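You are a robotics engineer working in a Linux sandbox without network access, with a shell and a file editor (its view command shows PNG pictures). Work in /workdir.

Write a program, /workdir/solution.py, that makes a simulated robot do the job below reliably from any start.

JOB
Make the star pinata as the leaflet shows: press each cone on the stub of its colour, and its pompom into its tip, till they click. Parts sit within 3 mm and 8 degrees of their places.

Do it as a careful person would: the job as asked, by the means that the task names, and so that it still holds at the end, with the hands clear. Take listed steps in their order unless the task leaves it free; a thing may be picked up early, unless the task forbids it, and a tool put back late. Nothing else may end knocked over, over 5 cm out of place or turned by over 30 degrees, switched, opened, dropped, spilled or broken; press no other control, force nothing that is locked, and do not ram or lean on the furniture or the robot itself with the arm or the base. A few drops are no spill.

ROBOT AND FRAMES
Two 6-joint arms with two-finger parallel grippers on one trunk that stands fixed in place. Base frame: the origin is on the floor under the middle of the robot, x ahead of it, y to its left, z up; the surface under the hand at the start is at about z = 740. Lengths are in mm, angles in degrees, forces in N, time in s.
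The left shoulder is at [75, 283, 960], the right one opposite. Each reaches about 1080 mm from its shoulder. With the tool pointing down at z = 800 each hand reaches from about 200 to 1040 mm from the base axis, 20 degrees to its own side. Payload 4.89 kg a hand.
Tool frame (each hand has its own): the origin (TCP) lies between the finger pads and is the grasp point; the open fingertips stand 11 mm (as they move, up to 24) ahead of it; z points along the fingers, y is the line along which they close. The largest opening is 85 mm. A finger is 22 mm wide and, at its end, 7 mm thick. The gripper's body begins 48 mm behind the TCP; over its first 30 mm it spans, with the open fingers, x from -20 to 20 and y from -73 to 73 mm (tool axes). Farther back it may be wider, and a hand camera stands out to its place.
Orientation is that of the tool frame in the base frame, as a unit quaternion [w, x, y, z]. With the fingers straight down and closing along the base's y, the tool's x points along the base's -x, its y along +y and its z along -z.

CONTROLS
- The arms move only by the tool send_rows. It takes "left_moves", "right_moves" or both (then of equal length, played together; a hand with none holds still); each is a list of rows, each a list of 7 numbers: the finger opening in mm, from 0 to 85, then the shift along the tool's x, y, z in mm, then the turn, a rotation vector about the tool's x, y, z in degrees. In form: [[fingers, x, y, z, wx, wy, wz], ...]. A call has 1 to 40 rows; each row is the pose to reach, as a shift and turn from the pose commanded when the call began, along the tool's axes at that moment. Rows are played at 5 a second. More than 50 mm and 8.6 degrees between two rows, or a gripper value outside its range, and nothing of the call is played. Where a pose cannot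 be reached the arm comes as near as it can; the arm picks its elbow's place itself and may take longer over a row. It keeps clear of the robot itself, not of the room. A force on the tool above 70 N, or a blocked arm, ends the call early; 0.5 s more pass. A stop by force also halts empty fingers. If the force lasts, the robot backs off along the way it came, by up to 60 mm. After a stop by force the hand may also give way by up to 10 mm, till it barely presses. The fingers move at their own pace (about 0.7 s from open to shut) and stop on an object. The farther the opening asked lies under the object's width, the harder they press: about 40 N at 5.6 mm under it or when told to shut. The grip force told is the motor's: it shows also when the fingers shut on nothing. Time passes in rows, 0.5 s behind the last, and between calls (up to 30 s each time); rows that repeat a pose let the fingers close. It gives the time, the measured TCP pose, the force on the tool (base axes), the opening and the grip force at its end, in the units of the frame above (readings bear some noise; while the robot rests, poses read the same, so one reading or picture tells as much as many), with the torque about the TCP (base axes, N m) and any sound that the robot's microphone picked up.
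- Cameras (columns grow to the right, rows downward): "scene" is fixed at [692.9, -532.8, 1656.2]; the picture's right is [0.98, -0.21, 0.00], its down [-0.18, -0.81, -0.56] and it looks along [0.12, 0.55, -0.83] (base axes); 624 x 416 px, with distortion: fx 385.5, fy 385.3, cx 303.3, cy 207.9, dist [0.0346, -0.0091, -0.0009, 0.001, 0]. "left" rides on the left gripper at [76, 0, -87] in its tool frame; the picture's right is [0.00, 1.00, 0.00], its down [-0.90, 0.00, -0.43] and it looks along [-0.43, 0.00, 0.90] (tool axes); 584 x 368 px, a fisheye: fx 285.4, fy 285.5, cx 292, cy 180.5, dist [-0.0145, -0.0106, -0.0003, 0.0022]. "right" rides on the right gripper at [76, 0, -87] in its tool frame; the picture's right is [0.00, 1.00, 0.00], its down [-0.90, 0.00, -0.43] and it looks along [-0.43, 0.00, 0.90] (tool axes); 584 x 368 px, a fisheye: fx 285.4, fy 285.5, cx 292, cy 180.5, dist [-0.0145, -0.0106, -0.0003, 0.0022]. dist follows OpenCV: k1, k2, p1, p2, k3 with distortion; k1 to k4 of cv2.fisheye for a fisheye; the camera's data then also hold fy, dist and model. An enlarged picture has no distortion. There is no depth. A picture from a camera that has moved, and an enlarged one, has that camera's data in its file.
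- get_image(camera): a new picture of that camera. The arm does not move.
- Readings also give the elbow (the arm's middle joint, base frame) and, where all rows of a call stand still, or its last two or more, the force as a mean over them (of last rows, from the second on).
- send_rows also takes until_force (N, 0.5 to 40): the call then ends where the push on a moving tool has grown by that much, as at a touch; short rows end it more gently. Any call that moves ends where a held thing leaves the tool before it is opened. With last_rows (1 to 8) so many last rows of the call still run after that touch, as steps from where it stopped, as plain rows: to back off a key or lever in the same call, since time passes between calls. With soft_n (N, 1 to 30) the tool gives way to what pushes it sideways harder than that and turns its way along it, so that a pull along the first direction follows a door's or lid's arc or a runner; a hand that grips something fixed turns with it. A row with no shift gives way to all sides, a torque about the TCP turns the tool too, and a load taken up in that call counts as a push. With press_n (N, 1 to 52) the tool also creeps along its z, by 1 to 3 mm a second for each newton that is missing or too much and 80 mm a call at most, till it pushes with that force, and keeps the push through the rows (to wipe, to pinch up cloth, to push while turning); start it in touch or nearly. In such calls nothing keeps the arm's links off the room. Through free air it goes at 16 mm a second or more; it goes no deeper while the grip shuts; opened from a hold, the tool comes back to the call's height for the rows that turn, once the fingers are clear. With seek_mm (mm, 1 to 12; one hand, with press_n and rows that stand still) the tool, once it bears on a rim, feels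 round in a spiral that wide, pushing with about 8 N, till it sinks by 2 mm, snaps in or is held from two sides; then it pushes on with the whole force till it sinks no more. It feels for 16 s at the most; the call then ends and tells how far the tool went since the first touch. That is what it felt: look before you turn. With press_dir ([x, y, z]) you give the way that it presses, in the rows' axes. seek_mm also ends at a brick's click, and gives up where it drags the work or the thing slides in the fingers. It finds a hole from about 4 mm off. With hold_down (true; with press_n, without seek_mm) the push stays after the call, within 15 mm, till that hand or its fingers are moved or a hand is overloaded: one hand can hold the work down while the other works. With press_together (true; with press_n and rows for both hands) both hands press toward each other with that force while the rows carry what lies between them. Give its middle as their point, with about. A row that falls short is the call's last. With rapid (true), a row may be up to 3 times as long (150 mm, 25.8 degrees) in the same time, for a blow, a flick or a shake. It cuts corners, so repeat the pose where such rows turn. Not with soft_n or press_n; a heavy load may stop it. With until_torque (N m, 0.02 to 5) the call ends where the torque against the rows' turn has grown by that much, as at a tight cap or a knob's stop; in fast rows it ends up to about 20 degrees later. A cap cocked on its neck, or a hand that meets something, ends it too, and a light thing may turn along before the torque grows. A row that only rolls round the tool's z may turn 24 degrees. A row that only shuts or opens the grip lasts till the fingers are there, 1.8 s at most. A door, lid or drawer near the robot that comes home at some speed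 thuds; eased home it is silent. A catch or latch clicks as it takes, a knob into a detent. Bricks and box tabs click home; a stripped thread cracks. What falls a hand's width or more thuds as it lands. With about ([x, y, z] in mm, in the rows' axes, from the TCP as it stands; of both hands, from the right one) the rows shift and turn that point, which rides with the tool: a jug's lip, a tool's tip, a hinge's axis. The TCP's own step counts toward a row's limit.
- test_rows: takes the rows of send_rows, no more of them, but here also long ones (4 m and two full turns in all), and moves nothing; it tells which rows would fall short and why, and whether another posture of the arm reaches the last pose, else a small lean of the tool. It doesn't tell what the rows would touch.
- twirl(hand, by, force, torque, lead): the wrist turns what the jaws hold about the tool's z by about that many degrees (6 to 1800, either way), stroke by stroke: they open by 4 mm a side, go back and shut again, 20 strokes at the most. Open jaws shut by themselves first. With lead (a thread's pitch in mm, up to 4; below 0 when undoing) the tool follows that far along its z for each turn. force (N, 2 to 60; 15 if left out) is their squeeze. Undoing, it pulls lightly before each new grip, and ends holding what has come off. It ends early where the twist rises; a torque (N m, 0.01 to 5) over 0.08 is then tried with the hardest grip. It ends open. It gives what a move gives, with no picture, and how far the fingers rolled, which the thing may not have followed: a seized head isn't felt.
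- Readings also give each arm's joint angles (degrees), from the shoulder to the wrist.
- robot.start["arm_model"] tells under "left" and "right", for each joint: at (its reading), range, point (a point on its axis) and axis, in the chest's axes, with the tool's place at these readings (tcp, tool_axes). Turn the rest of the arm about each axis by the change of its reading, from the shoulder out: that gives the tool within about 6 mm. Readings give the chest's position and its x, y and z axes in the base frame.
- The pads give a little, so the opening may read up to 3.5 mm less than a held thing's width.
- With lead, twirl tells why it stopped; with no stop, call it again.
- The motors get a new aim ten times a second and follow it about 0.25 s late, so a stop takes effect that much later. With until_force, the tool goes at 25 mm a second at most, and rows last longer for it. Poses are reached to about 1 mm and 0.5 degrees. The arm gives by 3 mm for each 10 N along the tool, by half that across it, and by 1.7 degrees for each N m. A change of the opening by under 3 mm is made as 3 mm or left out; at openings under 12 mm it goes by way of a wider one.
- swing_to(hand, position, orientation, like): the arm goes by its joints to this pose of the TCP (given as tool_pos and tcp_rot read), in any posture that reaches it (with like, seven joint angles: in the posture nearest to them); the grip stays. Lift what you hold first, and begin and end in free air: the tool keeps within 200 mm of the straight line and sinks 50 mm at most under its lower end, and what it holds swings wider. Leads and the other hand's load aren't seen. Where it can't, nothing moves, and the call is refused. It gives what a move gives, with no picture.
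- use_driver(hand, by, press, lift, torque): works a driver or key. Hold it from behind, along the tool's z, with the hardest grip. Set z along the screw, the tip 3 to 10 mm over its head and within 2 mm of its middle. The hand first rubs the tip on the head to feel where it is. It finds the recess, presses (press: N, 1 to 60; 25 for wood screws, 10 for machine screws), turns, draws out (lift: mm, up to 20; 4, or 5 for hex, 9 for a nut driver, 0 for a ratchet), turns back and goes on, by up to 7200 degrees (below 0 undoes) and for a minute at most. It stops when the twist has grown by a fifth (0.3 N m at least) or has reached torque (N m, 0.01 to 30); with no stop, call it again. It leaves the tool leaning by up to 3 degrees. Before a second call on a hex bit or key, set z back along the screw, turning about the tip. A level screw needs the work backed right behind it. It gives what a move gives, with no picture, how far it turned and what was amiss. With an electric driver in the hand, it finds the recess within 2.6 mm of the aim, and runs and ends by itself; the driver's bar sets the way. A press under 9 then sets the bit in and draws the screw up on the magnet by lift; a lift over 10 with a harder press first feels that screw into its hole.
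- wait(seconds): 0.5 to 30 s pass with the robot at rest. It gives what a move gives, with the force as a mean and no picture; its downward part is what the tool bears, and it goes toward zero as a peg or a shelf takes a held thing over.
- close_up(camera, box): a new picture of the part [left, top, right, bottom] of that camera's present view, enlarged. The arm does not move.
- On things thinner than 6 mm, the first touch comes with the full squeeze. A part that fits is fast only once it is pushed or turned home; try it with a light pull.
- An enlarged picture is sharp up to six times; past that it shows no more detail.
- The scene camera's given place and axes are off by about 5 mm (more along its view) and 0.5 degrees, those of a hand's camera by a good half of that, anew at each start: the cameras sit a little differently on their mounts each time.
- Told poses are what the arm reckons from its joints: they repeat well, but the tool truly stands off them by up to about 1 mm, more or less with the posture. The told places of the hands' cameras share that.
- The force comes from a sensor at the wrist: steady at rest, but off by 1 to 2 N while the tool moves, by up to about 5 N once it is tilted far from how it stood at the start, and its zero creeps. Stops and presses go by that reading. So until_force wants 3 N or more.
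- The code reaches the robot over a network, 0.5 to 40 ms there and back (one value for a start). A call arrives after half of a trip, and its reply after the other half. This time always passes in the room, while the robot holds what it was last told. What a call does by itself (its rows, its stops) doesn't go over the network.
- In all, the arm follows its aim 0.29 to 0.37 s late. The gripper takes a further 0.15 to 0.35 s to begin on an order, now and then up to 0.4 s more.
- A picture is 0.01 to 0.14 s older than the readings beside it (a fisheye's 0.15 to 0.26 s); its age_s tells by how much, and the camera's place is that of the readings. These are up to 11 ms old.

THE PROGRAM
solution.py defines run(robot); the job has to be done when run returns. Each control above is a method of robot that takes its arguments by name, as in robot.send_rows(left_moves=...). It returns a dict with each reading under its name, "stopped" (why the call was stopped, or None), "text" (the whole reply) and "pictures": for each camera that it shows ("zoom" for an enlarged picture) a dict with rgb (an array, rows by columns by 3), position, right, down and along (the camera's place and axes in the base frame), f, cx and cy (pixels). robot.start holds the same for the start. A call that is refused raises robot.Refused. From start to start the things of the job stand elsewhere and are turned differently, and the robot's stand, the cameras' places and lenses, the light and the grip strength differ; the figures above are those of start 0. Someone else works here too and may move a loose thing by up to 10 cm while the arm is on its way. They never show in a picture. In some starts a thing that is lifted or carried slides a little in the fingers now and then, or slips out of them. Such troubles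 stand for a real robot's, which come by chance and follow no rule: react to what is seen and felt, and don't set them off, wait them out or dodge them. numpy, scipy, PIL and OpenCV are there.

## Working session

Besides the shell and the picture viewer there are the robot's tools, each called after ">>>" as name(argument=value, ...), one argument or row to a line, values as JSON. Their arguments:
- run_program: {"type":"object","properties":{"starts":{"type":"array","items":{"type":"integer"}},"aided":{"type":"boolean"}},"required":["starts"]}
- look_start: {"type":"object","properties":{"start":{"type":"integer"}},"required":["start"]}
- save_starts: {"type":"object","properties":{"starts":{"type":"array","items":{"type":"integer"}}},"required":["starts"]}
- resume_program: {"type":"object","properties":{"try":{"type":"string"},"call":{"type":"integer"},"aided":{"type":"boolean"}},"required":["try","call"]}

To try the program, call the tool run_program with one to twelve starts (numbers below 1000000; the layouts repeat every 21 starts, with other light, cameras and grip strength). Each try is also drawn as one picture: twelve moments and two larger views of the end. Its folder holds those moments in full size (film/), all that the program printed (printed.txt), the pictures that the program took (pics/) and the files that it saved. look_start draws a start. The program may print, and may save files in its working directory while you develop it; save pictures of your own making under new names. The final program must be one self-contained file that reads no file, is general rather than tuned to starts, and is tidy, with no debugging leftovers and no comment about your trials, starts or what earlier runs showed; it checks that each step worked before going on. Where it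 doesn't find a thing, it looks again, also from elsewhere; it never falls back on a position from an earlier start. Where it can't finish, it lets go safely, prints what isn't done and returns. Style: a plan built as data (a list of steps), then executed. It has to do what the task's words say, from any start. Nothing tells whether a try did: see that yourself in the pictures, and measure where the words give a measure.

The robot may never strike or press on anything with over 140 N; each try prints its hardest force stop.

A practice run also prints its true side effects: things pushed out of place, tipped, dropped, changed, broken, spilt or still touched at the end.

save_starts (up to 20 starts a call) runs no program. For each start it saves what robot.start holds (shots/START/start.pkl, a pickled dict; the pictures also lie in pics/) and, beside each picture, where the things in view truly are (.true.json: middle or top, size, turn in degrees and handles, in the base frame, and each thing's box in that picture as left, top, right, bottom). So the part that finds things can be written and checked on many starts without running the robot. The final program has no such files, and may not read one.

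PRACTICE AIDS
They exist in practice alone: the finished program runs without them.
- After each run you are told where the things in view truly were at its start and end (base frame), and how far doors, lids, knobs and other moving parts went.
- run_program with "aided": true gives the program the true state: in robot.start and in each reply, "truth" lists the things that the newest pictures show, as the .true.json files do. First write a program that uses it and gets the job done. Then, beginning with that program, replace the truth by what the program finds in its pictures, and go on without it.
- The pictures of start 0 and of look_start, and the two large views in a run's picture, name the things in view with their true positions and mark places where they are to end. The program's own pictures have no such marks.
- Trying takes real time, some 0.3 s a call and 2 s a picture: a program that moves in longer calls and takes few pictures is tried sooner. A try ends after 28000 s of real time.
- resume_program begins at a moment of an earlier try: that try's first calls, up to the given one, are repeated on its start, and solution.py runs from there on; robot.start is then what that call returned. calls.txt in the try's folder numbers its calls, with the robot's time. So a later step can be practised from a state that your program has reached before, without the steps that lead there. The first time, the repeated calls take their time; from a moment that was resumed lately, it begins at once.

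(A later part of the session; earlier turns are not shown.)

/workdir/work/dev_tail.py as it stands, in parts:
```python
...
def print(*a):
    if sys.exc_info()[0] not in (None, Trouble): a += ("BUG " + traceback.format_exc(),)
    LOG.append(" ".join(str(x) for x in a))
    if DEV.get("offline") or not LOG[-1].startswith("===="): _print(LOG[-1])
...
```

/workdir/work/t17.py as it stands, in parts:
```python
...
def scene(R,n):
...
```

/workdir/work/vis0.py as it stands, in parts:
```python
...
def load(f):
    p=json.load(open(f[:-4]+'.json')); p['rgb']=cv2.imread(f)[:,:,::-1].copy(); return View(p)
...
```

```bash
cd /workdir && cat src/40_find.py
```

```text
# ------------------------------------------------------------------ finding things

WORK_AREA = ((520.0, -760.0), (1120.0, 760.0))  # what the arms can reach of the table's level


def blobs(view, colour, level, least, most):
    """Middles, on the given level, of the colour's patches that measure least to most mm2."""
    _, _, stats, middles = cv2.connectedComponentsWithStats(view.mask[colour] * (view.hidden == 0).astype(np.uint8))
    for area, pixel in zip(stats[1:, cv2.CC_STAT_AREA], middles[1:]):
        point = view.on_level(pixel, level)
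        inside = (point[:2] > WORK_AREA[0]).all() and (point[:2] < WORK_AREA[1]).all()
        if inside and least < area / view.scale(point) ** 2 < most:
            yield pixel


def find_pot(views, fitted):
    """The pot's pose, from the colours of its stubs or cones; None if it isn't in the views."""
    height, out = TABLE + POT_HEIGHT, {colour: 100.0 if ("cone", colour) in fitted else 66.0 for colour in COLOURS}
    yaws = np.radians(np.arange(0, 360, 5.0))
    offsets = np.array(list(itertools.product(np.arange(-24, 25, 4.0), repeat=2)))
    best, best_score = None, 0.5
    for view in views:
        for pixel in blobs(view, TOP, height + out[TOP], 600, 9000):
            middles = np.c_[view.on_level(pixel, height + out[TOP])[:2] + offsets, np.full(len(offsets), height)]
            score, count = 0.0, 1.0
            for colour in COLOURS:
                for x, y, z in stub_pose(colour, out[colour]).apply(revolve([(0, 9.0)], 4)):
                    turned = np.c_[x * np.cos(yaws) - y * np.sin(yaws), x * np.sin(yaws) + y * np.cos(yaws), z + 0 * yaws]
                    for other in views:
                        pixels = other.project(middles[:, None] + turned)
                        shown = other.sample(other.hidden, pixels, 1) == 0
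                        score, count = score + shown * other.sample(other.mask[colour], pixels), count + shown
            score = score / np.maximum(count, 20)
            if score.max() > best_score:
                i, j = np.unravel_index(np.argmax(score), score.shape)
                best, best_score = pot_pose(*middles[i, :2], math.degrees(yaws[j])), score.max()
    if best is None:
        return None
    return slid(best, fit_outlines(views, [pot_pieces(fitted)], lambda x: [slid(best, x)], [8, 8, 8], (9, 5, 2.5, 1.2)))


def pot_likeness(view, pot, fitted):
    """How well a view shows the pot's nearer stubs or cones at this pose: 0 to 1."""
    scores = []
    for colour in COLOURS:
        seat = pot.times(stub_pose(colour, SEAT["cone"]))
        if seat.z @ unit(view.camera.p - pot.p) > 0.1:
            body, *seams = part_pieces("cone", colour) if ("cone", colour) in fitted else [Piece(STUB, colour)]
            scores.append(likeness([view], [Piece(np.vstack([body.points, STUB]), colour)] + seams, seat))
    scores = sorted(score for score in scores if score is not None)
    return float(np.mean(scores[len(scores) // 2:])) if scores else 0.0


def refit_pot(view, pot, fitted):
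    """How like the pot a view is at the best pose near the given one, and that pose."""
    fits = []
    for turn in (0, -8, 8):
        start = slid(upright(pot), [0, 0, turn])
        pose = slid(start, fit_outlines([view], [pot_pieces(fitted)], lambda x: [slid(start, x)], [5, 5, 5], (7, 3, 1.5)))
        fits.append((pot_likeness(view, pose, fitted), pose))
        if fits[-1][0] > 0.85:
            break
    return max(fits, key=lambda fit: fit[0])


def fit_cameras(views, pot):
    """The pot's pose and each hand camera's mounting error, from views of the bare pot."""
    def errors(x):
        return {"left": x[3:9], "right": x[9:]}

    def place(x):
        for view in views:
            view.correct(errors(x)[view.side])
        return [slid(pot, x)]

    x = fit_outlines(views, [pot_pieces([])], place, [10, 10, 10] + [4, 4, 4, 0.4, 0.4, 0.4] * 2, (8, 4, 2, 1, 1))
    return place(x)[0], errors(x)


def guesses(view, kind, colour):
    """Poses that a part may have if it makes one of the view's patches of its colour."""
    if kind == "pompom":
        for pixel in blobs(view, colour, TABLE + BALL_FLAT, 200, 1500):
            for lift in (0.0, BOARDS[kind][1]):
                yield Pose(view.on_level(pixel, TABLE + BALL_FLAT + lift), np.eye(3))
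        return
    for pixel in blobs(view, colour, TABLE + 25, 500, 6000):
        yield Pose(view.on_level(pixel, TABLE + 45) - 38 * UP, np.eye(3))
        for azimuth in range(0, 360, 15):
            yield Pose(view.on_level(pixel, TABLE + 21), frame(heading(azimuth, -7))).backed(48)


def rough_pieces(kind, colour):
    """What can be found of a part before its axis is known."""
    return part_pieces(kind if kind == "cone" else "ball", colour)


def refit(views, kind, colour, pose, reaches):
    """The pose near the given one at which a cone or a pompom's ball fits the pictures best."""
    rise = 6.0 if len(views) > 1 else 3.0 if kind == "cone" else 1.0
    lean = 1e-3 if kind == "pompom" else 1.5 if angle(pose.z, UP) < 8 else 10.0
    x = fit_outlines(views, [rough_pieces(kind, colour)], lambda x: [nudged(pose, x)], [6, 6, rise, lean, lean], reaches)
    return nudged(pose, x)


def find_part(views, kind, colour, prior=None):
    """The pose of a loose part and how like it the pictures are there (a pompom's axis stays open)."""
    def rated(poses):
        scores = [likeness(views, rough_pieces(kind, colour), pose) or 0.0 for pose in poses]
        return [(scores[i], poses[i]) for i in np.argsort(scores)[::-1] if scores[i] > 0.2]

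    poses = [pose for view in views for pose in guesses(view, kind, colour)]
    tries = [pose for _, pose in rated(poses)[:3]] + [pose for _, pose in rated([prior] if prior else [])]
    fits = rated([refit(views, kind, colour, pose, (9, 5, 2.5, 1.5)) for pose in tries])
    return fits[0] if fits else (0.0, None)


def fringe_lines(view, centre, colour):
    """Normals, line directions and weights of the slits and tiers seen on a pompom's ball."""
    scale = view.scale(centre)
    grey = cv2.GaussianBlur(np.log(view.rgb.max(2) + 0.03), (0, 0), max(0.6, 0.1 * scale))
    gx, gy = cv2.Scharr(grey, -1, 1, 0), cv2.Scharr(grey, -1, 0, 1)
    tensor = cv2.GaussianBlur(np.dstack([gx * gx - gy * gy, 2 * gx * gy, gx * gx + gy * gy]), (0, 0), max(0.8, 0.3 * scale))
    normals = DIRECTIONS[DIRECTIONS @ unit(view.camera.p - centre) > 0.42]
    points = centre + normals * (BALL + FRINGE) / 2
    shown = view.sees(points) & (view.sample(cv2.erode(view.mask[colour], np.ones((5, 5))), view.project(points)) > 0)
    if shown.sum() < 30:
        return np.zeros((0, 7))
    normals, pixels = normals[shown], view.project(points[shown])
    a, b, power = view.sample(tensor, pixels).T + 1e-9
    turn = 0.5 * np.arctan2(b, a)
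    lines = np.cross(np.cross(view.rays(pixels), view.rays(pixels + np.c_[-np.sin(turn), np.cos(turn)])), normals)
    weight = (a * a + b * b) / power ** 2 * np.minimum(np.sqrt(power / np.median(power)), 2)
    return np.c_[normals, lines / np.linalg.norm(lines, axis=1, keepdims=True), weight]


def fringe_score(axes, lines):
    """How well the fringe runs along the meridians and parallels about each axis (at most 1)."""
    u, v = axes @ lines[:, 3:6].T, axes @ np.cross(lines[:, :3], lines[:, 3:6]).T
    return (2 * ((u * u - v * v) / (u * u + v * v + 1e-3)) ** 2 - 1) @ lines[:, 6] / (lines[:, 6].sum() + 1e-9)


def peg_score(view, centre, colour, axes):
    """Evidence in one view for a peg that points against each of the axes."""
    spine = centre - axes[:, None] * np.linspace(BALL_FLAT + 1.5, PEG_END - 2.5, 9)[None, :, None]
    sight = spine - view.camera.p
    sight /= np.linalg.norm(sight, axis=2, keepdims=True)
    across = np.cross(sight, axes[:, None])
    breadth = np.linalg.norm(across, axis=2)
    across /= breadth[..., None] + 1e-9
    depth = ((spine - centre) * sight).sum(2)
    clear = np.linalg.norm(spine - centre - depth[..., None] * sight, axis=2) > FRINGE + 0.5
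    shown = (clear | (depth < 0)) & (view.sample(view.hidden, view.project(spine), 1) == 0)
    grey = np.log(view.rgb + 0.04)
    steps = []
    for side in (across, -across):
        inner, middle, outer, beyond = (view.sample(grey, view.project(spine + side * (PEG_RADIUS + out)))
                                        for out in (-1.6, -0.55, 0.55, 1.6))
        steps.append(np.linalg.norm(middle - outer, axis=2)
                     - 0.35 * np.linalg.norm(outer - beyond, axis=2) - 0.1 * np.linalg.norm(inner - middle, axis=2))
    first, second = np.clip(np.array(steps) / 0.2, 0, 1)
    tinted = view.sample(view.mask[colour], view.project(spine))
    evidence = np.where(clear, (0.3 * (first + second) + np.minimum(first, second) - 0.5) * breadth, 0.5) - 1.2 * tinted
    bare = shown & clear  # a peg is evenly shaded along its length
    streaks = np.linalg.norm(np.diff(view.sample(grey, view.project(spine)), axis=1), axis=2) * bare[:, 1:] * bare[:, :-1]
    return (evidence * shown).mean(1) - np.clip(streaks.max(1) - 0.15, 0, 0.3)


def find_axis(views, centre, colour, plausible):
    """A pompom's axis from its fringe and its peg; plausible(axes) rates axes beforehand."""
    lines = np.vstack([fringe_lines(view, centre, colour) for view in views])
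    coarse = DIRECTIONS[::2]
    rating = fringe_score(coarse, lines[::2]) + plausible(coarse)
    grid = np.array(list(itertools.product(np.arange(-14, 14.1, 1.4), repeat=2)))
    options = []
    for _ in range(3):
        seed = coarse[np.argmax(rating)]
        rating[coarse @ seed > 0.93] = -np.inf
        axes = np.c_[np.tan(np.radians(grid)), np.ones(len(grid))] @ frame(seed).T
        axes /= np.linalg.norm(axes, axis=1, keepdims=True)
        score = fringe_score(axes, lines) + plausible(axes) + sum(peg_score(view, centre, colour, axes) for view in views)
        options.append((score.max(), axes[np.argmax(score)]))
    return max(options, key=lambda option: option[0])[1]


def resting_axes(centre):
    """Rates a resting pompom's axes: the peg can't reach into the table; mostly it lies on it or stands."""
    def plausible(axes):
        tip = centre[2] - PEG_END * axes[:, 2]
        return 0.15 * (np.abs(tip - TABLE - 2) < 3) - 2.0 * (tip < TABLE - 3) - 0.3 * (tip > centre[2] + 14)
    return plausible


def resting_pompom(views, colour, centre, ground):
    """The pose of a loose pompom whose ball has been found above the given level."""
    sight = unit(sum(unit(view.camera.p - centre) for view in views))
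    grounded = centre[2] - BALL_FLAT - ground < 8
    centre = centre + grounded * sight * (ground + BALL_FLAT - centre[2]) / sight[2]
    pose = Pose(centre, frame(find_axis(views, centre, colour, resting_axes(centre))))
    spread = [2, 2, 0.2 if grounded else 2, 4, 4]
    pose = nudged(pose, fit_outlines(views, [part_pieces("pompom", colour)], lambda x: [nudged(pose, x)], spread, (2, 1.5, 1)))
    return Pose(pose.p, np.eye(3)) if angle(pose.z, UP) < 12 else pose


def ball_score(view, centres, colour):
    """How well a pompom's ball at each of the centres explains where a view shows its colour (at most 0)."""
    ring, score = revolve([(0, 1.0)], 36) @ frame(view.camera.p - centres[0]).T, 0.0
    for radius in (9.0, 11.0, 12.5, 15.8, 17.5, 19.5):
        pixels = view.project(centres[:, None] + radius * ring)
        tinted = view.sample(view.mask[colour], pixels) > 0
        wrong = ~tinted & (view.sample(view.hands, pixels) == 0) if radius < BALL else tinted
        score -= (wrong & (view.sample(view.hidden, pixels, 1) == 0)).mean(1)
    return score


def slipped_pompom(views, colour, pose, tool):
    """A held pompom's rough pose: the own camera tells where it lies in the picture, the other one how deep."""
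    own, other = views

    def plausible(axes):
        return 0.5 * (axes @ pose.z - 1) - 2.0 * (axes @ pose.z < 0.3)

    sight, steps = frame(pose.p - own.camera.p), np.arange(-9, 9.1, 0.5)
    offsets = np.array(list(itertools.product(steps, steps, [0])))
    centres = pose.p + offsets @ sight.T
    score = ball_score(own, centres, colour) - (offsets ** 2).sum(1) / 2000 - ((centres - tool.p) @ tool.R[:, 1] / 5) ** 2
    centre = centres[score > score.max() - 0.03].mean(0)
    centres = centre + np.outer(steps, unit(centre - own.camera.p))
    rating = 2 * ball_score(other, centres, colour) - (steps / 14) ** 2
    axis = find_axis([own], centre, colour, plausible)
    axes = np.array([spin(unit(cross(sight[:, 2], axis)) * turn) @ axis for turn in range(-30, 31, 2)])
    lines = np.vstack([fringe_lines(view, centres[np.argmax(rating)], colour) for view in views])
    score = rating[:, None] + [peg_score(other, each, colour, axes) for each in centres]
    score += fringe_score(axes, lines) + plausible(axes) + peg_score(own, centre, colour, axes)
    i, j = np.unravel_index(np.argmax(score), score.shape)
    return Pose(centres[i], spin(swing(pose.z, axes[j])) @ pose.R)


def slipped_cone(views, colour, pose, tool):
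    """A held cone's rough pose: it may have slid or turned between the fingers."""
    pads, options = tool.p + 12 * tool.z, []
    for turn, x, z in itertools.product(range(-32, 33, 8), (-7, 0, 7), (-7, 0, 7)):
        R = spin(tool.R[:, 1] * turn)
        slipped = Pose(pads + R @ (pose.p - pads) + tool.R @ [x, 0, z], R @ pose.R)
        score = likeness(views, part_pieces("cone", colour), slipped) or 0.0
        options.append((score - abs(turn) / 600 - math.hypot(x, z) / 300, slipped))
    return max(options, key=lambda option: option[0])[1]


def align(views, part, pose, pot, fitted):
    """The pot's pose behind a part. The arms don't quite agree on where things are: a second camera is set right."""
    first, *others = views
    eyes, beyond = [view.camera for view in others], first.without([pose.apply(OUTLINE[part[0]])])

    def place(x):
        for view, eye in zip(others, eyes):
            view.camera = eye.shifted(x[3:])
        return [slid(pot, x)]

    return place(fit_outlines([beyond, *others], [pot_pieces(fitted)], place, [4, 4, 3, 0.7, 0.7, 0.7], (4, 2, 1.2)))[0]


def fit_joint(views, part, pose, pot, fitted):
    """The poses of a part and of the pot that is to take it, from aligned pictures by one hand or by each."""
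    eyes, (body, *marks) = [view.camera for view in views], part_pieces(*part)

    def place(x):
        for view, eye in zip(views[1:], eyes[1:]):
            view.camera = eye.shifted(x[12:])
        moved = nudged(pose, x)
        return [moved, Pose(pot.p + x[5:8], spin(x[8:11]) @ pot.R), Pose(moved.p, moved.R * (1 + x[11]))]

    size, reaches = (1e-4, (7, 4, 2, 1.2)) if part[0] == "cone" else (0.05, (2, 1.5, 1, 1))  # a fringe has no sure size
    spread = [4, 4, 4, 6, 6] + [4, 4, 1, 1, 1, 3] + [size] + [0.7] * 3
    return place(fit_outlines(views, [marks, pot_pieces(fitted), [body]], place, spread, reaches))[:2]


def find_held(views, part, pose, tool, pot, fitted):
    """The poses of a part that is held before its joint and of the pot; None unless both hands' pictures show them."""
    kind, colour = part
    pot, taker = align(views, part, pose, pot, fitted), stub_pose(colour, SEAT["cone"]).apply(TAKER[kind])
    apart = [view.without([pot.apply(taker)]) for view in views]
    spike, best, best_score = [piece for piece in pot_pieces(fitted) if piece.colour == colour], None, 0.55
    slipped = (slipped_cone if kind == "cone" else slipped_pompom)(apart, colour, pose, tool)
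    for rough in [pose] * (kind == "cone") + [slipped]:
        copies = [copy.copy(view) for view in views]
        poses = fit_joint(copies, part, rough, pot, fitted)
        scores = [likeness([view], part_pieces(*part), poses[0]) or 0.0 for view in copies]
        if kind == "pompom":  # from the side a finger hides the ball, but the peg has to show
            scores[1] = copies[1].sees(poses[0].apply(PEG[:40])).mean()
        beyond = [view.without([poses[0].apply(OUTLINE[kind])]) for view in copies]
        met = max(likeness([view], [Piece(taker, colour)] + spike, poses[1]) or 0.0 for view in beyond)
        if met > 0.7 and min(scores) > 0.38 and np.mean(scores) > best_score:
            best, best_score = poses, np.mean(scores)
    return best


def top_view(view, low, high, level, step):
    """The pixels of a level grid (rows along x, columns along y) and which of them are in sight."""
    x, y = np.meshgrid(np.arange(low[0], high[0], step), np.arange(low[1], high[1], step), indexing="ij")
    pixels = view.project(np.dstack([x, y, np.full_like(x, level)]))
    return pixels, view.sample(view.hidden, pixels, 1) == 0


def find_board(views, kind, near):
    """The pose of a board's top about a place: it is a little yellower than the table and has sharp edges."""
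    (side, thickness), step = BOARDS[kind], 2.0
    low, level = near[:2] - 290, TABLE + thickness
    tint, sharp, count = 0.0, 0.0, 1e-3
    for view in views:
        pixels, shown = top_view(view, low, low + 580, level, step)
        wood = shown & (view.sample(cv2.erode(view.mask["wood"], np.ones((3, 3))), pixels) > 0)
        if wood.sum() < 2000:
            continue
        red, green, blue = cv2.split(cv2.GaussianBlur(view.sample(view.rgb, pixels), (0, 0), 0.7))
        yellow = (green - blue) / np.maximum(red - blue, 0.02)
        grey = np.log(green + 0.03)
        detail = grey - cv2.GaussianBlur(grey, (0, 0), 1.5)
        slopes = np.dstack([cv2.Sobel(detail, -1, 0, 1), cv2.Sobel(detail, -1, 1, 0)])
        tint = tint + wood * np.clip((yellow - np.median(yellow[wood])) / 0.1, -0.6, 1.2)
        sharp = sharp + wood[..., None] * slopes / 0.12
        count = count + wood
    if np.ndim(count) == 0:
        return None
    tint, sharp = tint / count, sharp / count[..., None]
    x, y = np.meshgrid(*[np.arange(-90, 91) * step] * 2, indexing="ij")
    best, best_score = None, 0.15
    for yaw in np.arange(0, 90, 1.5):
        ahead, left = heading(yaw)[:2], heading(yaw + 90)[:2]
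        u, v = np.abs(x * ahead[0] + y * ahead[1]), np.abs(x * left[0] + y * left[1])
        out = np.maximum(u, v) - side / 2
        band = np.clip(-out / step, -1, 1) * (np.abs(out) < 20)
        score = cv2.filter2D(tint, -1, band / (band > 0).sum(), borderType=cv2.BORDER_CONSTANT)
        for normal, part in ((ahead, u >= v), (left, u < v)):
            line = np.clip(1 - np.abs(out) / step, 0, 1) * part
            score += cv2.filter2D(np.minimum(np.abs(sharp @ normal), 1), -1, 0.35 * line / line.sum(),
                                  borderType=cv2.BORDER_CONSTANT)
        if score.max() > best_score:
            middle = low + step * np.array(np.unravel_index(np.argmax(score), score.shape))
            best, best_score = Pose(np.r_[middle, level], spin([0, 0, yaw])), score.max()
    return best


def largest_patch(views, name, low, high, closing):
    """The convex outline (x, y) of the largest patch of a colour on the table's level."""
    step, found = 4.0, False
    for view in views:
        pixels, shown = top_view(view, low, high, TABLE, step)
        patch = (shown & (view.sample(view.mask[name], pixels) > 0)).astype(np.uint8)
        found = found | (cv2.morphologyEx(patch, cv2.MORPH_OPEN, np.ones((closing, closing))) > 0)
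    count, labels, stats, _ = cv2.connectedComponentsWithStats(found.astype(np.uint8))
    if count < 2 or stats[1:, cv2.CC_STAT_AREA].max() < 400:
        return None
    cells = np.argwhere(labels == 1 + np.argmax(stats[1:, cv2.CC_STAT_AREA]))
    return cv2.convexHull((cells * step + low).astype(np.float32))


def find_table(views):
    return largest_patch(views, "wood", np.array([400.0, -1000.0]), (1200.0, 1000.0), 6)


def find_leaflet(views):
    """The leaning leaflet as a box (pose, half sizes), from its lower edge on the table."""
    outline = largest_patch(views, "white", np.array([850.0, -600.0]), (1300.0, 700.0), 3)
    if outline is None:
        return None
    corners = cv2.approxPolyDP(outline, 10, True)[:, 0].astype(float)
    sides = [(a, b) for a, b in zip(corners, np.roll(corners, -1, 0))
             if abs((b - a)[1]) > abs((b - a)[0]) and min(a[0], b[0]) < corners[:, 0].min() + 30]
    if not sides:
        return None
    first, second = sorted(max(sides, key=lambda side: norm(side[1] - side[0])), key=lambda corner: corner[0])
    width, height, lean = LEAFLET
    along = np.r_[unit(second - first), 0.0]
    upward = heading(azimuth_of(along) - math.copysign(90, along[1]), 90 - lean)
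    middle = np.r_[first, TABLE] + along * width / 2 + upward * height / 2
    return Pose(middle, frame(upward, along)), np.array([width / 2 + 15, 12.0, height / 2 + 10])
```

```bash
cd /workdir && cat work/dev_tail.py; cat work/t44.py; cat work/t48.py; cat work/b31.sh; cat work/sub.py
```

```text
# ================================================================== development wrapper (not part of the program)
import base64, sys, pickle, time, traceback, zlib
np.set_printoptions(precision=1, suppress=True, linewidth=200)
DEV = dict(n=0, depth=0, replies=[], notes=[], truth={}, maker=None)
RESUME = None
STEPS = None


def plain(x):
    if isinstance(x, Pose): return ("__pose", x.p, x.R)
    if isinstance(x, dict): return {k: plain(v) for k, v in x.items()}
    if isinstance(x, (list, tuple)): return type(x)(plain(v) for v in x) if type(x) in (list, tuple) else [plain(v) for v in x]
    return x


def unplain(x):
    if isinstance(x, tuple) and len(x) == 3 and isinstance(x[0], str) and x[0] == "__pose": return Pose(x[1], x[2])
    if isinstance(x, dict): return {k: unplain(v) for k, v in x.items()}
    if type(x) in (list, tuple): return type(x)(unplain(v) for v in x)
    return x


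def snapshot(m):
    return plain(dict(world=dict(vars(m.world)), holder=m.holder and m.holder.side, clicks=m.rig.clicks,
                      maker={k: v for k, v in vars(m).items() if k not in ("rig", "world", "hands", "overview", "holder")},
                      state={k: v for k, v in m.rig.state.items() if k not in ("pictures", "truth", "text")},
                      hands={h.side: dict({k: v for k, v in vars(h).items() if k not in ("rig", "arm", "lens")},
                                          lens=dict(h.lens, rgb=h.lens["rgb"].shape)) for h in m.hands}))


def restore(robot, snap):
    snap = unplain(snap)
    for side, h in snap["hands"].items():
        h["lens"]["rgb"] = np.zeros(h["lens"]["rgb"], np.uint8)

    class Proxy:
        start = dict(snap["state"], pictures={s: h["lens"] for s, h in snap["hands"].items()})
        def __getattr__(self, name): return getattr(robot, name)
    m = Maker(Proxy())
    vars(m.world).update(snap["world"]); vars(m).update(snap["maker"]); m.rig.clicks = snap["clicks"]
    for side, h in snap["hands"].items(): vars(m.rig.hands[side]).update(h)
    m.holder = snap["holder"] and m.rig.hands[snap["holder"]]
    return m


_print, LOG = print, []
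def print(*a):
    if sys.exc_info()[0] not in (None, Trouble): a += ("BUG " + traceback.format_exc(),)
    LOG.append(" ".join(str(x) for x in a))
    if DEV.get("offline") or not LOG[-1].startswith("===="): _print(LOG[-1])
def log(*a):
    LOG.append("  " * DEV["depth"] + " ".join(str(x) for x in a))
    if DEV.get("offline"): _print(LOG[-1])


def brief(x):
    if isinstance(x, Grasp): return f"Grasp(cost {x.cost:.1f} {brief(x.tool)} open {x.opening:.0f} direct {x.direct})"
    if isinstance(x, Pose): return f"<{x.p} z az {azimuth_of(x.z):.1f} tilt {angle(x.z, UP):.1f} x az {azimuth_of(x.R[:, 0]):.1f}>"
    if isinstance(x, Hand): return x.side
    if isinstance(x, View): return f"view{getattr(x, 'n', '')}"
    if isinstance(x, (list, tuple)): return "(" + ", ".join(brief(v) for v in x[:4]) + (", ..." if len(x) > 4 else "") + ")"
    if isinstance(x, (float, np.floating)): return f"{x:.2f}"
    return str(x)


_call = Rig.call
def call(self, name, **a):
    r = _call(self, name, **a)
    DEV["n"] += 1
    DEV["replies"].append((DEV["n"], name, a, {k: ({c: {q: w for q, w in p.items() if q != "rgb"} for c, p in v.items()} if k == "pictures" else v) for k, v in r.items()}))
    for t in r.get("truth", []): DEV["truth"][t["name"]] = (DEV["n"], t)
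    if name == "send_rows":
      for side in [q for q in ("left", "right") if q + "_moves" in a]:
        rows = a[side + "_moves"]
        opts = {k: v for k, v in a.items() if not k.endswith("_moves") and k != "press_dir"}
        notes = [l for l in r["text"].splitlines() if not l.startswith(("clock", "left_", "right_", "chest", "left joints", "right joints"))]
        log(f"#{DEV['n']} t{r['clock']:.0f} {side[0].upper()} {len(rows)} rows {opts or ''} -> {np.array(r[side + '_tool_pos'])} F{np.array(r[side + '_force'])} gap {r[side + '_finger_gap']}/{r[side + '_gripper_force']:.0f} of {rows[-1][0]:.1f}", *[n[:150] for n in notes])
    else:
        log(f"#{DEV['n']} {name} {a.get('camera', '')}")
    return r
Rig.call = call

_init = View.__init__
def init(self, *a):
    _init(self, *a); self.n = DEV["n"]
View.__init__ = init


def truth_of(name):
    n, t = DEV["truth"].get(name, (None, None))
    return "" if t is None else f"[truth #{n} {np.array(t['centre'])} tilt {t['tilt']} yaw {t['yaw']}]"


def traced(f, after=None, quiet=False):
    def g(*a, **k):
        if not quiet: log(f.__name__, *[brief(x) for x in a if not isinstance(x, Maker)]); DEV["depth"] += 1
        t = time.process_time()
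        try: r = f(*a, **k)
        finally: DEV["depth"] -= not quiet
        if after: log("=", f.__name__, after(r, *a), f"({time.process_time() - t:.1f}s)")
        return r
    g.__name__ = f.__name__
    return g


def pot_line(r, m, *a):
    return f"{m.world.pot.p} yaw {wrap(azimuth_of(m.world.pot.R[:, 0]) - 120):.1f} " + truth_of("papered pinata pot")


def part_line(part, pose):
    return f"{part[1]} {part[0]} mid {pose.p + pose.z * (45.9 if part[0] == 'cone' else -7)} az {azimuth_of(pose.z):.0f} tilt {angle(pose.z, UP):.0f} " + truth_of(f"{part[1]} {part[0]}")


for _n in ("survey", "station", "present", "fetch", "take", "put_down", "free", "set_on", "press", "check", "watch", "hold", "recover", "inspect"):
    setattr(Maker, _n, traced(getattr(Maker, _n)))
Maker.calibrate = traced(Maker.calibrate, lambda r, m: " ".join(str(h.mount_error * [1, 1, 1, 10, 10, 10]) for h in m.hands))
Maker.notice = traced(Maker.notice, lambda r, m: "no pot" if not r else pot_line(r, m) + "".join("\n        " + part_line(*i) for i in m.world.loose.items())
                      + "".join(f"\n        {k} board {brief(b)} " + truth_of(k + " board") for k, b in m.world.boards.items())
                      + f"\n        leaflet {m.world.leaflet and brief(m.world.leaflet[0])}", True)
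Maker.locate_pot = traced(Maker.locate_pot, pot_line, True)
Maker.locate = traced(Maker.locate, lambda r, m, part, views: f"{len(r)}/{len(views)} views " + part_line(part, m.world.loose[part])
                      + " like " + brief([likeness([v], rough_pieces(*part), m.world.loose[part]) for v in views]), True)
_measure = Maker.measure
def measure(m, hand):
    part, pose = hand.load[0], hand.pose.times(hand.load[1]); t = time.process_time()
    DEV["notes"].append(("measure", DEV["n"] + 1, plain(dict(load=hand.load, pot=m.world.pot, fitted=list(m.world.fitted)))))
    ok = _measure(m, hand); r = hand.pose.times(hand.load[1])
    log("= measure", "unseen" if not ok else f"seat {m.world.seat(part).inverse().apply(r.p)} lean {angle(r.z, m.world.seat(part).z):.1f}"
        + (f" peg {m.world.seat(part).inverse().apply(r.p - PEG_END * r.z)}" if part[0] == "pompom" else "")
        + f" moved {r.p - pose.p} {angle(r.z, pose.z):.1f} | " + part_line(part, r) + " | pot " + pot_line(r, m), f"({time.process_time() - t:.1f}s)")
    return ok
Maker.measure = measure
Maker.way_left = traced(Maker.way_left, lambda r, m, hand: f"{r:.1f} pot " + pot_line(r, m), True)
_call2 = Rig.call
def call2(self, name, **a):
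    m = DEV["maker"]
    if m and name == "send_rows":
        DEV["notes"].append(("world", DEV["n"] + 1, plain(dict(pot=m.world.pot, fitted=list(m.world.fitted), loose=dict(m.world.loose),
                             loads={h.side: h.load for h in m.hands}))))
    return _call2(self, name, **a)
Rig.call = call2
pot_likeness = traced(pot_likeness, lambda r, *a: brief(r), True)
choose_grasp = traced(choose_grasp, lambda r, w, part, pose, *a: brief(r) + ("" if r is None else " load " + brief(load_pose(r.tool, pose))), True)
_route = find_route
def find_route(*a):
    t = time.process_time(); r = _route(*a); t = time.process_time() - t
    if r is None or t > 1: log("= find_route", r and len(r), f"({t:.1f}s)")
    return r

_carry_out = carry_out
def carry_out(maker, step):
    index = PLAN.index(step)
    print(f"==== step {index} {step} after call {DEV['n']} wall {time.strftime('%H:%M:%S')}")
    if not DEV.get("offline"):
        pickle.dump(dict(snapshot(maker), n=DEV["n"], index=index), open(f"state_{index:02d}.pkl", "wb"))
    return _carry_out(maker, step)


_run = run
def run(robot):
    global Maker
    first = 0
    if RESUME:
        snap = pickle.loads(zlib.decompress(base64.b64decode(RESUME)))
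        maker, first, DEV["n"] = restore(robot, snap), snap["index"], snap["n"]
    else:
        maker = Maker(robot)
        for t in robot.start.get("truth", []): DEV["truth"][t["name"]] = (0, t)
    DEV["maker"] = maker
    try:
        if "experiment" in globals():
            maker.rig.state.update({k: v for k, v in robot.start.items() if k != "pictures"})
            return experiment(maker)
        steps = PLAN[first:] if STEPS is None else [PLAN[i] for i in STEPS]
        left = list(itertools.dropwhile(lambda step: carry_out(maker, step), steps))
        if not DEV.get("offline"):
            index = PLAN.index(steps[-1]) + 1
            pickle.dump(dict(snapshot(maker), n=DEV["n"], index=index), open(f"state_{index:02d}.pkl", "wb"))
        if STEPS is None: maker.clear_hands()
        print("LEFT", left)
    except Exception:
        print(traceback.format_exc())
    finally:
        if not DEV.get("offline"): open("log.txt", "w").write("\n".join(LOG) + "\n"); pickle.dump(DEV["replies"], open("replies.pkl", "wb")); pickle.dump(DEV["notes"], open("notes.pkl", "wb"))


_fit_joint = fit_joint
def fit_joint(views, part, pose, pot, fitted):
    r = _fit_joint(views, part, pose, pot, fitted)
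    if len(views) == 1: log("= fit_joint", brief(misfit(r[0], r[1].times(stub_pose(part[1], SEAT[part[0]])))), "pot moved", r[1].p - pot.p)
    log("  like", brief([likeness([v], part_pieces(*part), r[0]) for v in views]), "taker",
        brief([likeness([v], [Piece(stub_pose(part[1], SEAT["cone"]).apply(TAKER[part[0]]), part[1])], r[1]) for v in views]))
    return r
exec(open('/workdir/work/replay.py').read())
for name in ('033_start38','033_start40'):
    R=Run(name); st=[s for s in R.states if s['index']==2][0]; m=offline(R,st['n']+1); W=m.world
    spot=choose_station(W,'cone',m.hands); print(name,W.pot.p,spot,W.leaflet and W.leaflet[0].p)
    places=np.linspace(W.pot.p,spot,1+math.ceil(norm(spot-W.pot.p)/40))
    for h in m.hands:
        print(h.side,'reach above',h.arm.reaches(pot_grip(W,180)[0].shifted(80*UP)), h.arm.joints(pot_grip(W,180)[0]))
        for az in [130+a for a in (0,30,-30,60,-60,90,-90)]:
            tool=pot_grip(W,az)[0]; P=[tool]+pot_path(W.pot,places[1],100,tool)
            print('  ',az,follows(h.arm,P),[h.arm.reaches(p) for p in P].count(False),h.arm.joints(P[0]),h.arm.joints(P[-1]))
exec(open('/workdir/work/replay.py').read())
np.set_printoptions(precision=1,suppress=True,linewidth=220)
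W={}
def ball_score(view, centres, colour):
    ring, score = revolve([(0, 1.0)], 36) @ frame(view.camera.p - centres[0]).T, 0.0
    w=W['own'] if len(centres)>100 else W['other']
    for radius in (9.0, 11.0, 12.5, 15.8, 17.5, 19.5):
        pixels = view.project(centres[:, None] + radius * ring)
        tinted = view.sample(view.mask[colour], pixels) > 0
        wrong = ~tinted * (1-(1-w)*(view.sample(view.hands, pixels) > 0)) if radius < BALL else tinted
        score -= (wrong * (view.sample(view.hidden, pixels, 1) == 0)).mean(1)
    return score
_sp=slipped_pompom
def slipped_pompom(*a):
    W['rough']=_sp(*a); return W['rough']
for a in sys.argv[1:]:
    run,s,n0=a.split(':'); n0=int(n0); R=Run(f'{run}_start{s}')
    d=[d for k,n,d in R.notes if k=='measure' and n==n0][0]; part,load=d['load']; t=R.truth(n0+1,f'{part[1]} {part[0]}')
    out=[]
    for W['own'],W['other'] in ((1,1),(0,0),(1,0),(1,.3),(.4,.4)):
        vs=[R.view(n0),R.view(n0+1)]; tool=R.hand(vs[0].side,n0)[0]
        r=find_held(vs,part,tool.times(load),tool,upright(d['pot']),d['fitted'])
        f=lambda p:'%.1f/%+.0f'%(norm(p.p-6.1*p.z-t['centre']),angle(p.z,UP)-t['tilt'])
        out.append(f(W['rough'])+' > '+(f(r[0]) if r else 'unseen'))
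    print(a,' | '.join('%-18s'%o for o in out),flush=True)
#!/bin/bash
# b31.sh NAME kind runsA -- runsB
cd /workdir; N=$1; K=${2:-pompom}
A=${A:-"032:0 032:1 032:3 032:4 032:6 032:7 031:8 031:11"}; B=${B:-"032:13 032:14 032:15 032:16 032:18 031:10 031:12 031:2"}
python work/t31.py $K $A > work/p0.txt 2>&1 &
python work/t31.py $K $B > work/p1.txt 2>&1; wait
cat work/p0.txt work/p1.txt > work/$N.txt
python - <<P
import re,numpy as np
L=open('work/$N.txt').read().split('\n'); rows=[]
for l in L:
    m=re.search(r'err (\S+) (\S+) (\S+) tilt (\S+) tip (\S+)',l)
    if m:
        r=[float(x) for x in m.groups()]; rows.append(r)
        if np.linalg.norm(r[:3])>2.8 or abs(r[3])>4.5 or abs(r[4])>2.2: print(l)
    elif l: print(l)
rows=np.array(rows); print(len(rows),'mean',rows.mean(0).round(2),'sd',rows.std(0).round(2),'mad',(1.48*np.median(abs(rows-np.median(rows,0)),0)).round(2))
P
def sub(path, old, new):
    path='/workdir/src/'+{'h':'10_head','s':'20_space','v':'30_view','f':'40_find','p':'50_plan','w':'60_work'}[path]+'.py'
    s=open(path).read(); assert s.count(old)==1,(path,old,s.count(old)); open(path,'w').write(s.replace(old,new))
```

```bash
cd /workdir; python work/t44.py; cat work/replay.py
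```

```text
033_start38 [898.  178.  829.3] [750.   40.  829.3] [1066.87   96.91  868.6 ]
left reach above True [-7.28 60.61 31.46 92.07 90.   -7.28]
   130 True 0 [-7.28 60.61 31.46 92.07 90.   42.72] [ -9.04  56.64  39.11  95.75  90.   -59.04]
   160 True 0 [-7.28 60.61 31.46 92.07 90.   12.72] [ -9.04  56.64  39.11  95.75  90.   -89.04]
   100 True 0 [-7.28 60.61 31.46 92.07 90.   72.72] [ -9.04  56.64  39.11  95.75  90.   -29.04]
   190 True 0 [ -7.28  60.61  31.46  92.07  90.   -17.28] [  -9.04   56.64   39.11   95.75   90.   -119.04]
   70 True 0 [ -7.28  60.61  31.46  92.07  90.   102.72] [-9.04 56.64 39.11 95.75 90.    0.96]
   220 True 0 [ -7.28  60.61  31.46  92.07  90.   -47.28] [  -9.04   56.64   39.11   95.75   90.   -149.04]
   40 True 0 [ -7.28  60.61  31.46  92.07  90.   132.72] [-9.04 56.64 39.11 95.75 90.   30.96]
right reach above False None
   130 False 17 None None
   160 False 17 None None
   100 False 17 None None
   190 False 17 None None
   70 False 17 None None
   220 False 17 None None
   40 False 17 None None
033_start40 [856.   57.  829.3] [750.  -50.  829.3] [1178.76 -192.59  868.6 ]
left reach above False [-15.7   61.23  30.24  91.48  90.   -15.7 ]
   130 True 0 [-15.7   61.23  30.24  91.48  90.    34.3 ] [-17.92  58.17  36.17  94.34  90.   -67.92]
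   160 True 0 [-15.7   61.23  30.24  91.48  90.     4.3 ] [-17.92  58.17  36.17  94.34  90.   -97.92]
   100 True 0 [-15.7   61.23  30.24  91.48  90.    64.3 ] [-17.92  58.17  36.17  94.34  90.   -37.92]
   190 True 0 [-15.7   61.23  30.24  91.48  90.   -25.7 ] [ -17.92   58.17   36.17   94.34   90.   -127.92]
   70 True 0 [-15.7   61.23  30.24  91.48  90.    94.3 ] [-17.92  58.17  36.17  94.34  90.    -7.92]
   220 True 0 [-15.7   61.23  30.24  91.48  90.   -55.7 ] [ -17.92   58.17   36.17   94.34   90.   -157.92]
   40 True 0 [-15.7   61.23  30.24  91.48  90.   124.3 ] [-17.92  58.17  36.17  94.34  90.    22.08]
right reach above False None
   130 False 14 None [ 21.69  66.7   19.44  86.14  90.   -28.31]
   160 False 14 None [ 21.69  66.7   19.44  86.14  90.   -58.31]
   100 False 14 None [21.69 66.7  19.44 86.14 90.    1.69]
   190 False 14 None [ 21.69  66.7   19.44  86.14  90.   -88.31]
   70 False 14 None [21.69 66.7  19.44 86.14 90.   31.69]
   220 False 14 None [  21.69   66.7    19.44   86.14   90.   -118.31]
   40 False 14 None [21.69 66.7  19.44 86.14 90.   61.69]
exec(open('/workdir/work/lib.py').read())
import os
def unplain(x):
    if isinstance(x, tuple) and len(x) == 3 and isinstance(x[0], str) and x[0] == "__pose": return Pose(x[1], x[2])
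    if isinstance(x, dict): return {k: unplain(v) for k, v in x.items()}
    if type(x) in (list, tuple): return type(x)(unplain(v) for v in x)
    return x
class Run:
    def __init__(s,name):
        s.dir=f'/workdir/runs/{name}'
        s.rep={n:(nm,a,r) for n,nm,a,r in pickle.load(open(s.dir+'/replies.pkl','rb'))}
        s.pic=dict(zip([n for n in sorted(s.rep) if s.rep[n][0]=='close_up'][::-1],sorted(glob.glob(s.dir+'/pics/*_zoom.png'),key=lambda f:int(os.path.basename(f).split('_')[0]))[::-1]))
        s.states=[unplain(pickle.load(open(f,'rb'))) for f in sorted(glob.glob(s.dir+'/state_*.pkl'))]
        s.err={k:h['mount_error'] for k,h in s.states[-1]['hands'].items()}
        s.notes=unplain(pickle.load(open(s.dir+'/notes.pkl','rb'))) if os.path.exists(s.dir+'/notes.pkl') else []
    def hand(s,side,n):
        st=next((s.rep[k][2] for k in range(n,0,-1) if k in s.rep and side+'_tool_pos' in s.rep[k][2]),None) or s.states[0]['state']
        w,x,y,z=st[side+'_tcp_rot']
        return Pose(np.array(st[side+'_tool_pos']),Rotation.from_quat([x,y,z,w]).as_matrix()),st[side+'_finger_gap']
    def view(s,n,target=None):
        nm,a,r=s.rep[n]; side=a['camera']
        v=View(dict(r['pictures']['zoom'],rgb=cv2.imread(s.pic[n])[...,::-1]),side,s.err[side]); v.n=n
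        for q in ('left','right'):
            pose,gap=s.hand(q,n); v.hide(pose,finger_boxes(gap)+BODY_BOXES[:1 if q==side else 4])
        return v
    def truth(s,n,name):
        for k in range(n,0,-1):
            for t in (s.rep[k][2].get('truth',[]) if k in s.rep else []):
                if t['name']==name: return t
    def state(s,n): return [x for x in s.states if x['n']<n][-1]
def show_edges(v,pieces,reach=1.2):
    im=draw(v,[p.points for p in pieces if not p.seam])
    for i in range(len(pieces)):
        h=v.edges(pieces,i,reach)
        if h:
            for e in h[4]: cv2.circle(im,tuple(np.round(e).astype(int)),2,(0,0,255),-1)
    return im

def offline(R,n):
    """A Maker with the state of the step that holds call n and the hands as at call n."""
    snap=copy.deepcopy(R.state(n)); state=dict(snap['state'])
    for k in sorted(R.rep):
        if snap['n']<k<=n: state.update({q:v for q,v in R.rep[k][2].items() if q not in('pictures','truth','text')})
    for h in snap['hands'].values(): h['lens']['rgb']=np.zeros(h['lens']['rgb'],np.uint8)
    class P:
        start=dict(snap['state'],pictures={s:h['lens'] for s,h in snap['hands'].items()}); Refused=RuntimeError
    m=Maker(P()); vars(m.world).update(snap['world']); vars(m).update(snap['maker'])
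    for side,h in snap['hands'].items(): vars(m.rig.hands[side]).update(h)
    m.rig.state.update(state)
    t=R.truth(n,'papered pinata pot')
    if t: m.world.pot=pot_pose(t['centre'][0],t['centre'][1],t['yaw']+120)
    return m
```

```bash
cd /workdir && grep -v "^ *#" runs/033_start38/log.txt | cut -c1-220 | grep -v "cone mid\|pompom mid" | head -60; python - <<'E'
import json,glob
for s in range(20):
    for f in glob.glob(f'/workdir/shots/{s}/pics/*scene.true.json')[:1]:
        T=json.load(open(f)); T=T if isinstance(T,list) else T.get('things',T)
        print(s,[ (t['centre'],t['yaw']) for t in T if 'pot' in t['name']],[ (t['name'],t['centre']) for t in T if 'board' in t['name']])
E
```

```text
==== step 0 ('survey',) after call 0 wall 14:13:08
survey
  = notice [898.9 177.2 829.3] yaw -46.4 [truth #9 [898. 178. 812.] tilt 0 yaw -47.0]
        cone board <[851.1 448.5 749. ] z az 0.0 tilt 0.0 x az 0.0> [truth #9 [850. 450. 744.] tilt 0 yaw -90.0]
        pompom board <[ 846.4 -161.3  762. ] z az 0.0 tilt 0.0 x az 88.5> [truth #7 [ 850. -160.  751.] tilt 0 yaw -90.0]
        leaflet <[1066.9   96.9  868.6] z az 13.4 tilt 30.0 x az -76.6> (6.8s)
==== step 1 ('calibrate',) after call 9 wall 14:13:55
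calibrate
  = pot_likeness 0.97 (0.0s)
  = pot_likeness 0.97 (0.0s)
  = pot_likeness 0.97 (0.0s)
  = pot_likeness 0.96 (0.0s)
  = pot_likeness 0.96 (0.0s)
  = pot_likeness 0.97 (0.0s)
  = pot_likeness 0.96 (0.0s)
  = pot_likeness 0.96 (0.0s)
  = notice [898.3 178.1 829.3] yaw -46.5 [truth #26 [898. 178. 812.] tilt 0 yaw -47.0]
        cone board <[849.1 450.5 749. ] z az 0.0 tilt 0.0 x az 0.0> [truth #15 [850. 450. 744.] tilt 0 yaw -90.0]
        pompom board <[ 850.4 -161.3  762. ] z az 0.0 tilt 0.0 x az 0.0> [truth #20 [ 850. -160.  751.] tilt 0 yaw -90.0]
        leaflet <[1066.9   96.9  868.6] z az 13.4 tilt 30.0 x az -76.6> (5.8s)
= calibrate [-1.6 -0.1  1.   0.5  3.2  0.7] [ 1.4  0.4  5.1 -2.1 -2.2 -1. ] (8.4s)
==== step 2 ('station', 'cone') after call 26 wall 14:14:50
station cone
station cone: the pot is out of reach
recover
  survey
    = notice [898.5 178.1 829.3] yaw -46.6 [truth #35 [898. 178. 812.] tilt 0 yaw -47.0]
        cone board <[849.1 448.5 749. ] z az 0.0 tilt 0.0 x az 0.0> [truth #35 [850. 450. 744.] tilt 0 yaw -90.0]
        pompom board <[ 850.4 -161.3  762. ] z az 0.0 tilt 0.0 x az 0.0> [truth #33 [ 850. -160.  751.] tilt 0 yaw -90.0]
        leaflet <[1066.9   96.9  868.6] z az 13.4 tilt 30.0 x az -76.6> (4.8s)
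station cone
station cone: the pot is out of reach
recover
  survey
    = notice [898.5 178.  829.3] yaw -46.5 [truth #43 [898. 178. 812.] tilt 0 yaw -47.0]
        cone board <[849.1 448.5 749. ] z az 0.0 tilt 0.0 x az 0.0> [truth #43 [850. 450. 744.] tilt 0 yaw -90.0]
        pompom board <[ 850.4 -161.3  762. ] z az 0.0 tilt 0.0 x az 0.0> [truth #41 [ 850. -160.  751.] tilt 0 yaw -90.0]
        leaflet <[1066.9   96.9  868.6] z az 13.4 tilt 30.0 x az -76.6> (4.8s)
station cone
station cone: the pot is out of reach
recover
  survey
    = notice [898.4 178.2 829.3] yaw -46.5 [truth #51 [898. 178. 812.] tilt 0 yaw -47.0]
        cone board <[849.1 450.5 749. ] z az 0.0 tilt 0.0 x az 0.0> [truth #51 [850. 450. 744.] tilt 0 yaw -90.0]
        pompom board <[ 850.4 -161.3  762. ] z az 0.0 tilt 0.0 x az 0.0> [truth #49 [ 850. -160.  751.] tilt 0 yaw -90.0]
        leaflet <[1066.9   96.9  868.6] z az 13.4 tilt 30.0 x az -76.6> (5.1s)
station cone
station cone: the pot is out of reach
recover
  survey
    = notice [898.2 178.  829.3] yaw -46.5 [truth #59 [898. 178. 812.] tilt 0 yaw -47.0]
        cone board <[849.1 448.5 749. ] z az 0.0 tilt 0.0 x az 0.0> [truth #59 [850. 450. 744.] tilt 0 yaw -90.0]
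        pompom board <[ 850.4 -161.3  762. ] z az 0.0 tilt 0.0 x az 0.0> [truth #57 [ 850. -160.  751.] tilt 0 yaw -90.0]
        leaflet <[1066.9   96.9  868.6] z az 13.4 tilt 30.0 x az -76.6> (4.5s)
station cone
station cone: the pot is out of reach
LEFT [('station', 'cone'), ('fit', 'cone', 'orange'), ('fit', 'cone', 'blue'), ('fit', 'cone', 'green'), ('fit', 'cone', 'red'), ('fit', 'cone', 'purple'), ('fit', 'cone', 'pink'), ('fit', 'cone', 'yellow'), ('station', 
0 [([779.0, 22.0, 812.0], -39.0)] [('pompom board', [800.0, -210.0, 751.0])]
1 [([791.0, 21.0, 812.0], 119.0)] [('pompom board', [800.0, -260.0, 751.0])]
2 [([795.0, 81.0, 812.0], 57.0)] [('cone board', [809.0, 355.0, 744.0])]
3 [([859.0, 84.0, 812.0], -40.0)] [('pompom board', [850.0, -260.0, 751.0])]
4 [([769.0, 32.0, 812.0], -35.0)] [('cone board', [800.0, 350.0, 744.0])]
5 [([811.0, -17.0, 812.0], 175.0)] [('pompom board', [800.0, -360.0, 751.0])]
6 [([804.0, -2.0, 812.0], -66.0)] []
7 [([851.0, 112.0, 812.0], 164.0)] [('pompom board', [800.0, -160.0, 751.0])]
8 [([802.0, 116.0, 812.0], -170.0)] [('pompom board', [800.0, -160.0, 751.0])]
9 [([761.0, -122.0, 812.0], -130.0)] [('pompom board', [800.0, -360.0, 751.0])]
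10 [([766.0, -54.0, 812.0], -9.0)] [('pompom board', [800.0, -310.0, 751.0])]
11 [([821.0, 149.0, 812.0], -132.0)] [('pompom board', [850.0, -210.0, 751.0])]
12 [([801.0, 31.0, 812.0], -100.0)] [('pompom board', [800.0, -210.0, 751.0])]
13 [([787.0, 143.0, 812.0], 146.0)] [('cone board', [799.0, 398.0, 744.0])]
14 [([793.0, 11.0, 812.0], 177.0)] [('cone board', [800.0, 350.0, 744.0])]
15 [([854.0, -37.0, 812.0], 178.0)] [('pompom board', [800.0, -310.0, 751.0])]
16 [([782.0, 101.0, 812.0], -2.0)] [('cone board', [800.0, 350.0, 744.0])]
17 [([898.0, 178.0, 812.0], -47.0)] [('cone board', [850.0, 450.0, 744.0])]
18 [([853.0, 83.0, 812.0], -131.0)] [('pompom board', [800.0, -210.0, 751.0])]
19 [([856.0, 57.0, 812.0], 0.0)] [('cone board', [853.0, 313.0, 744.0])]
```

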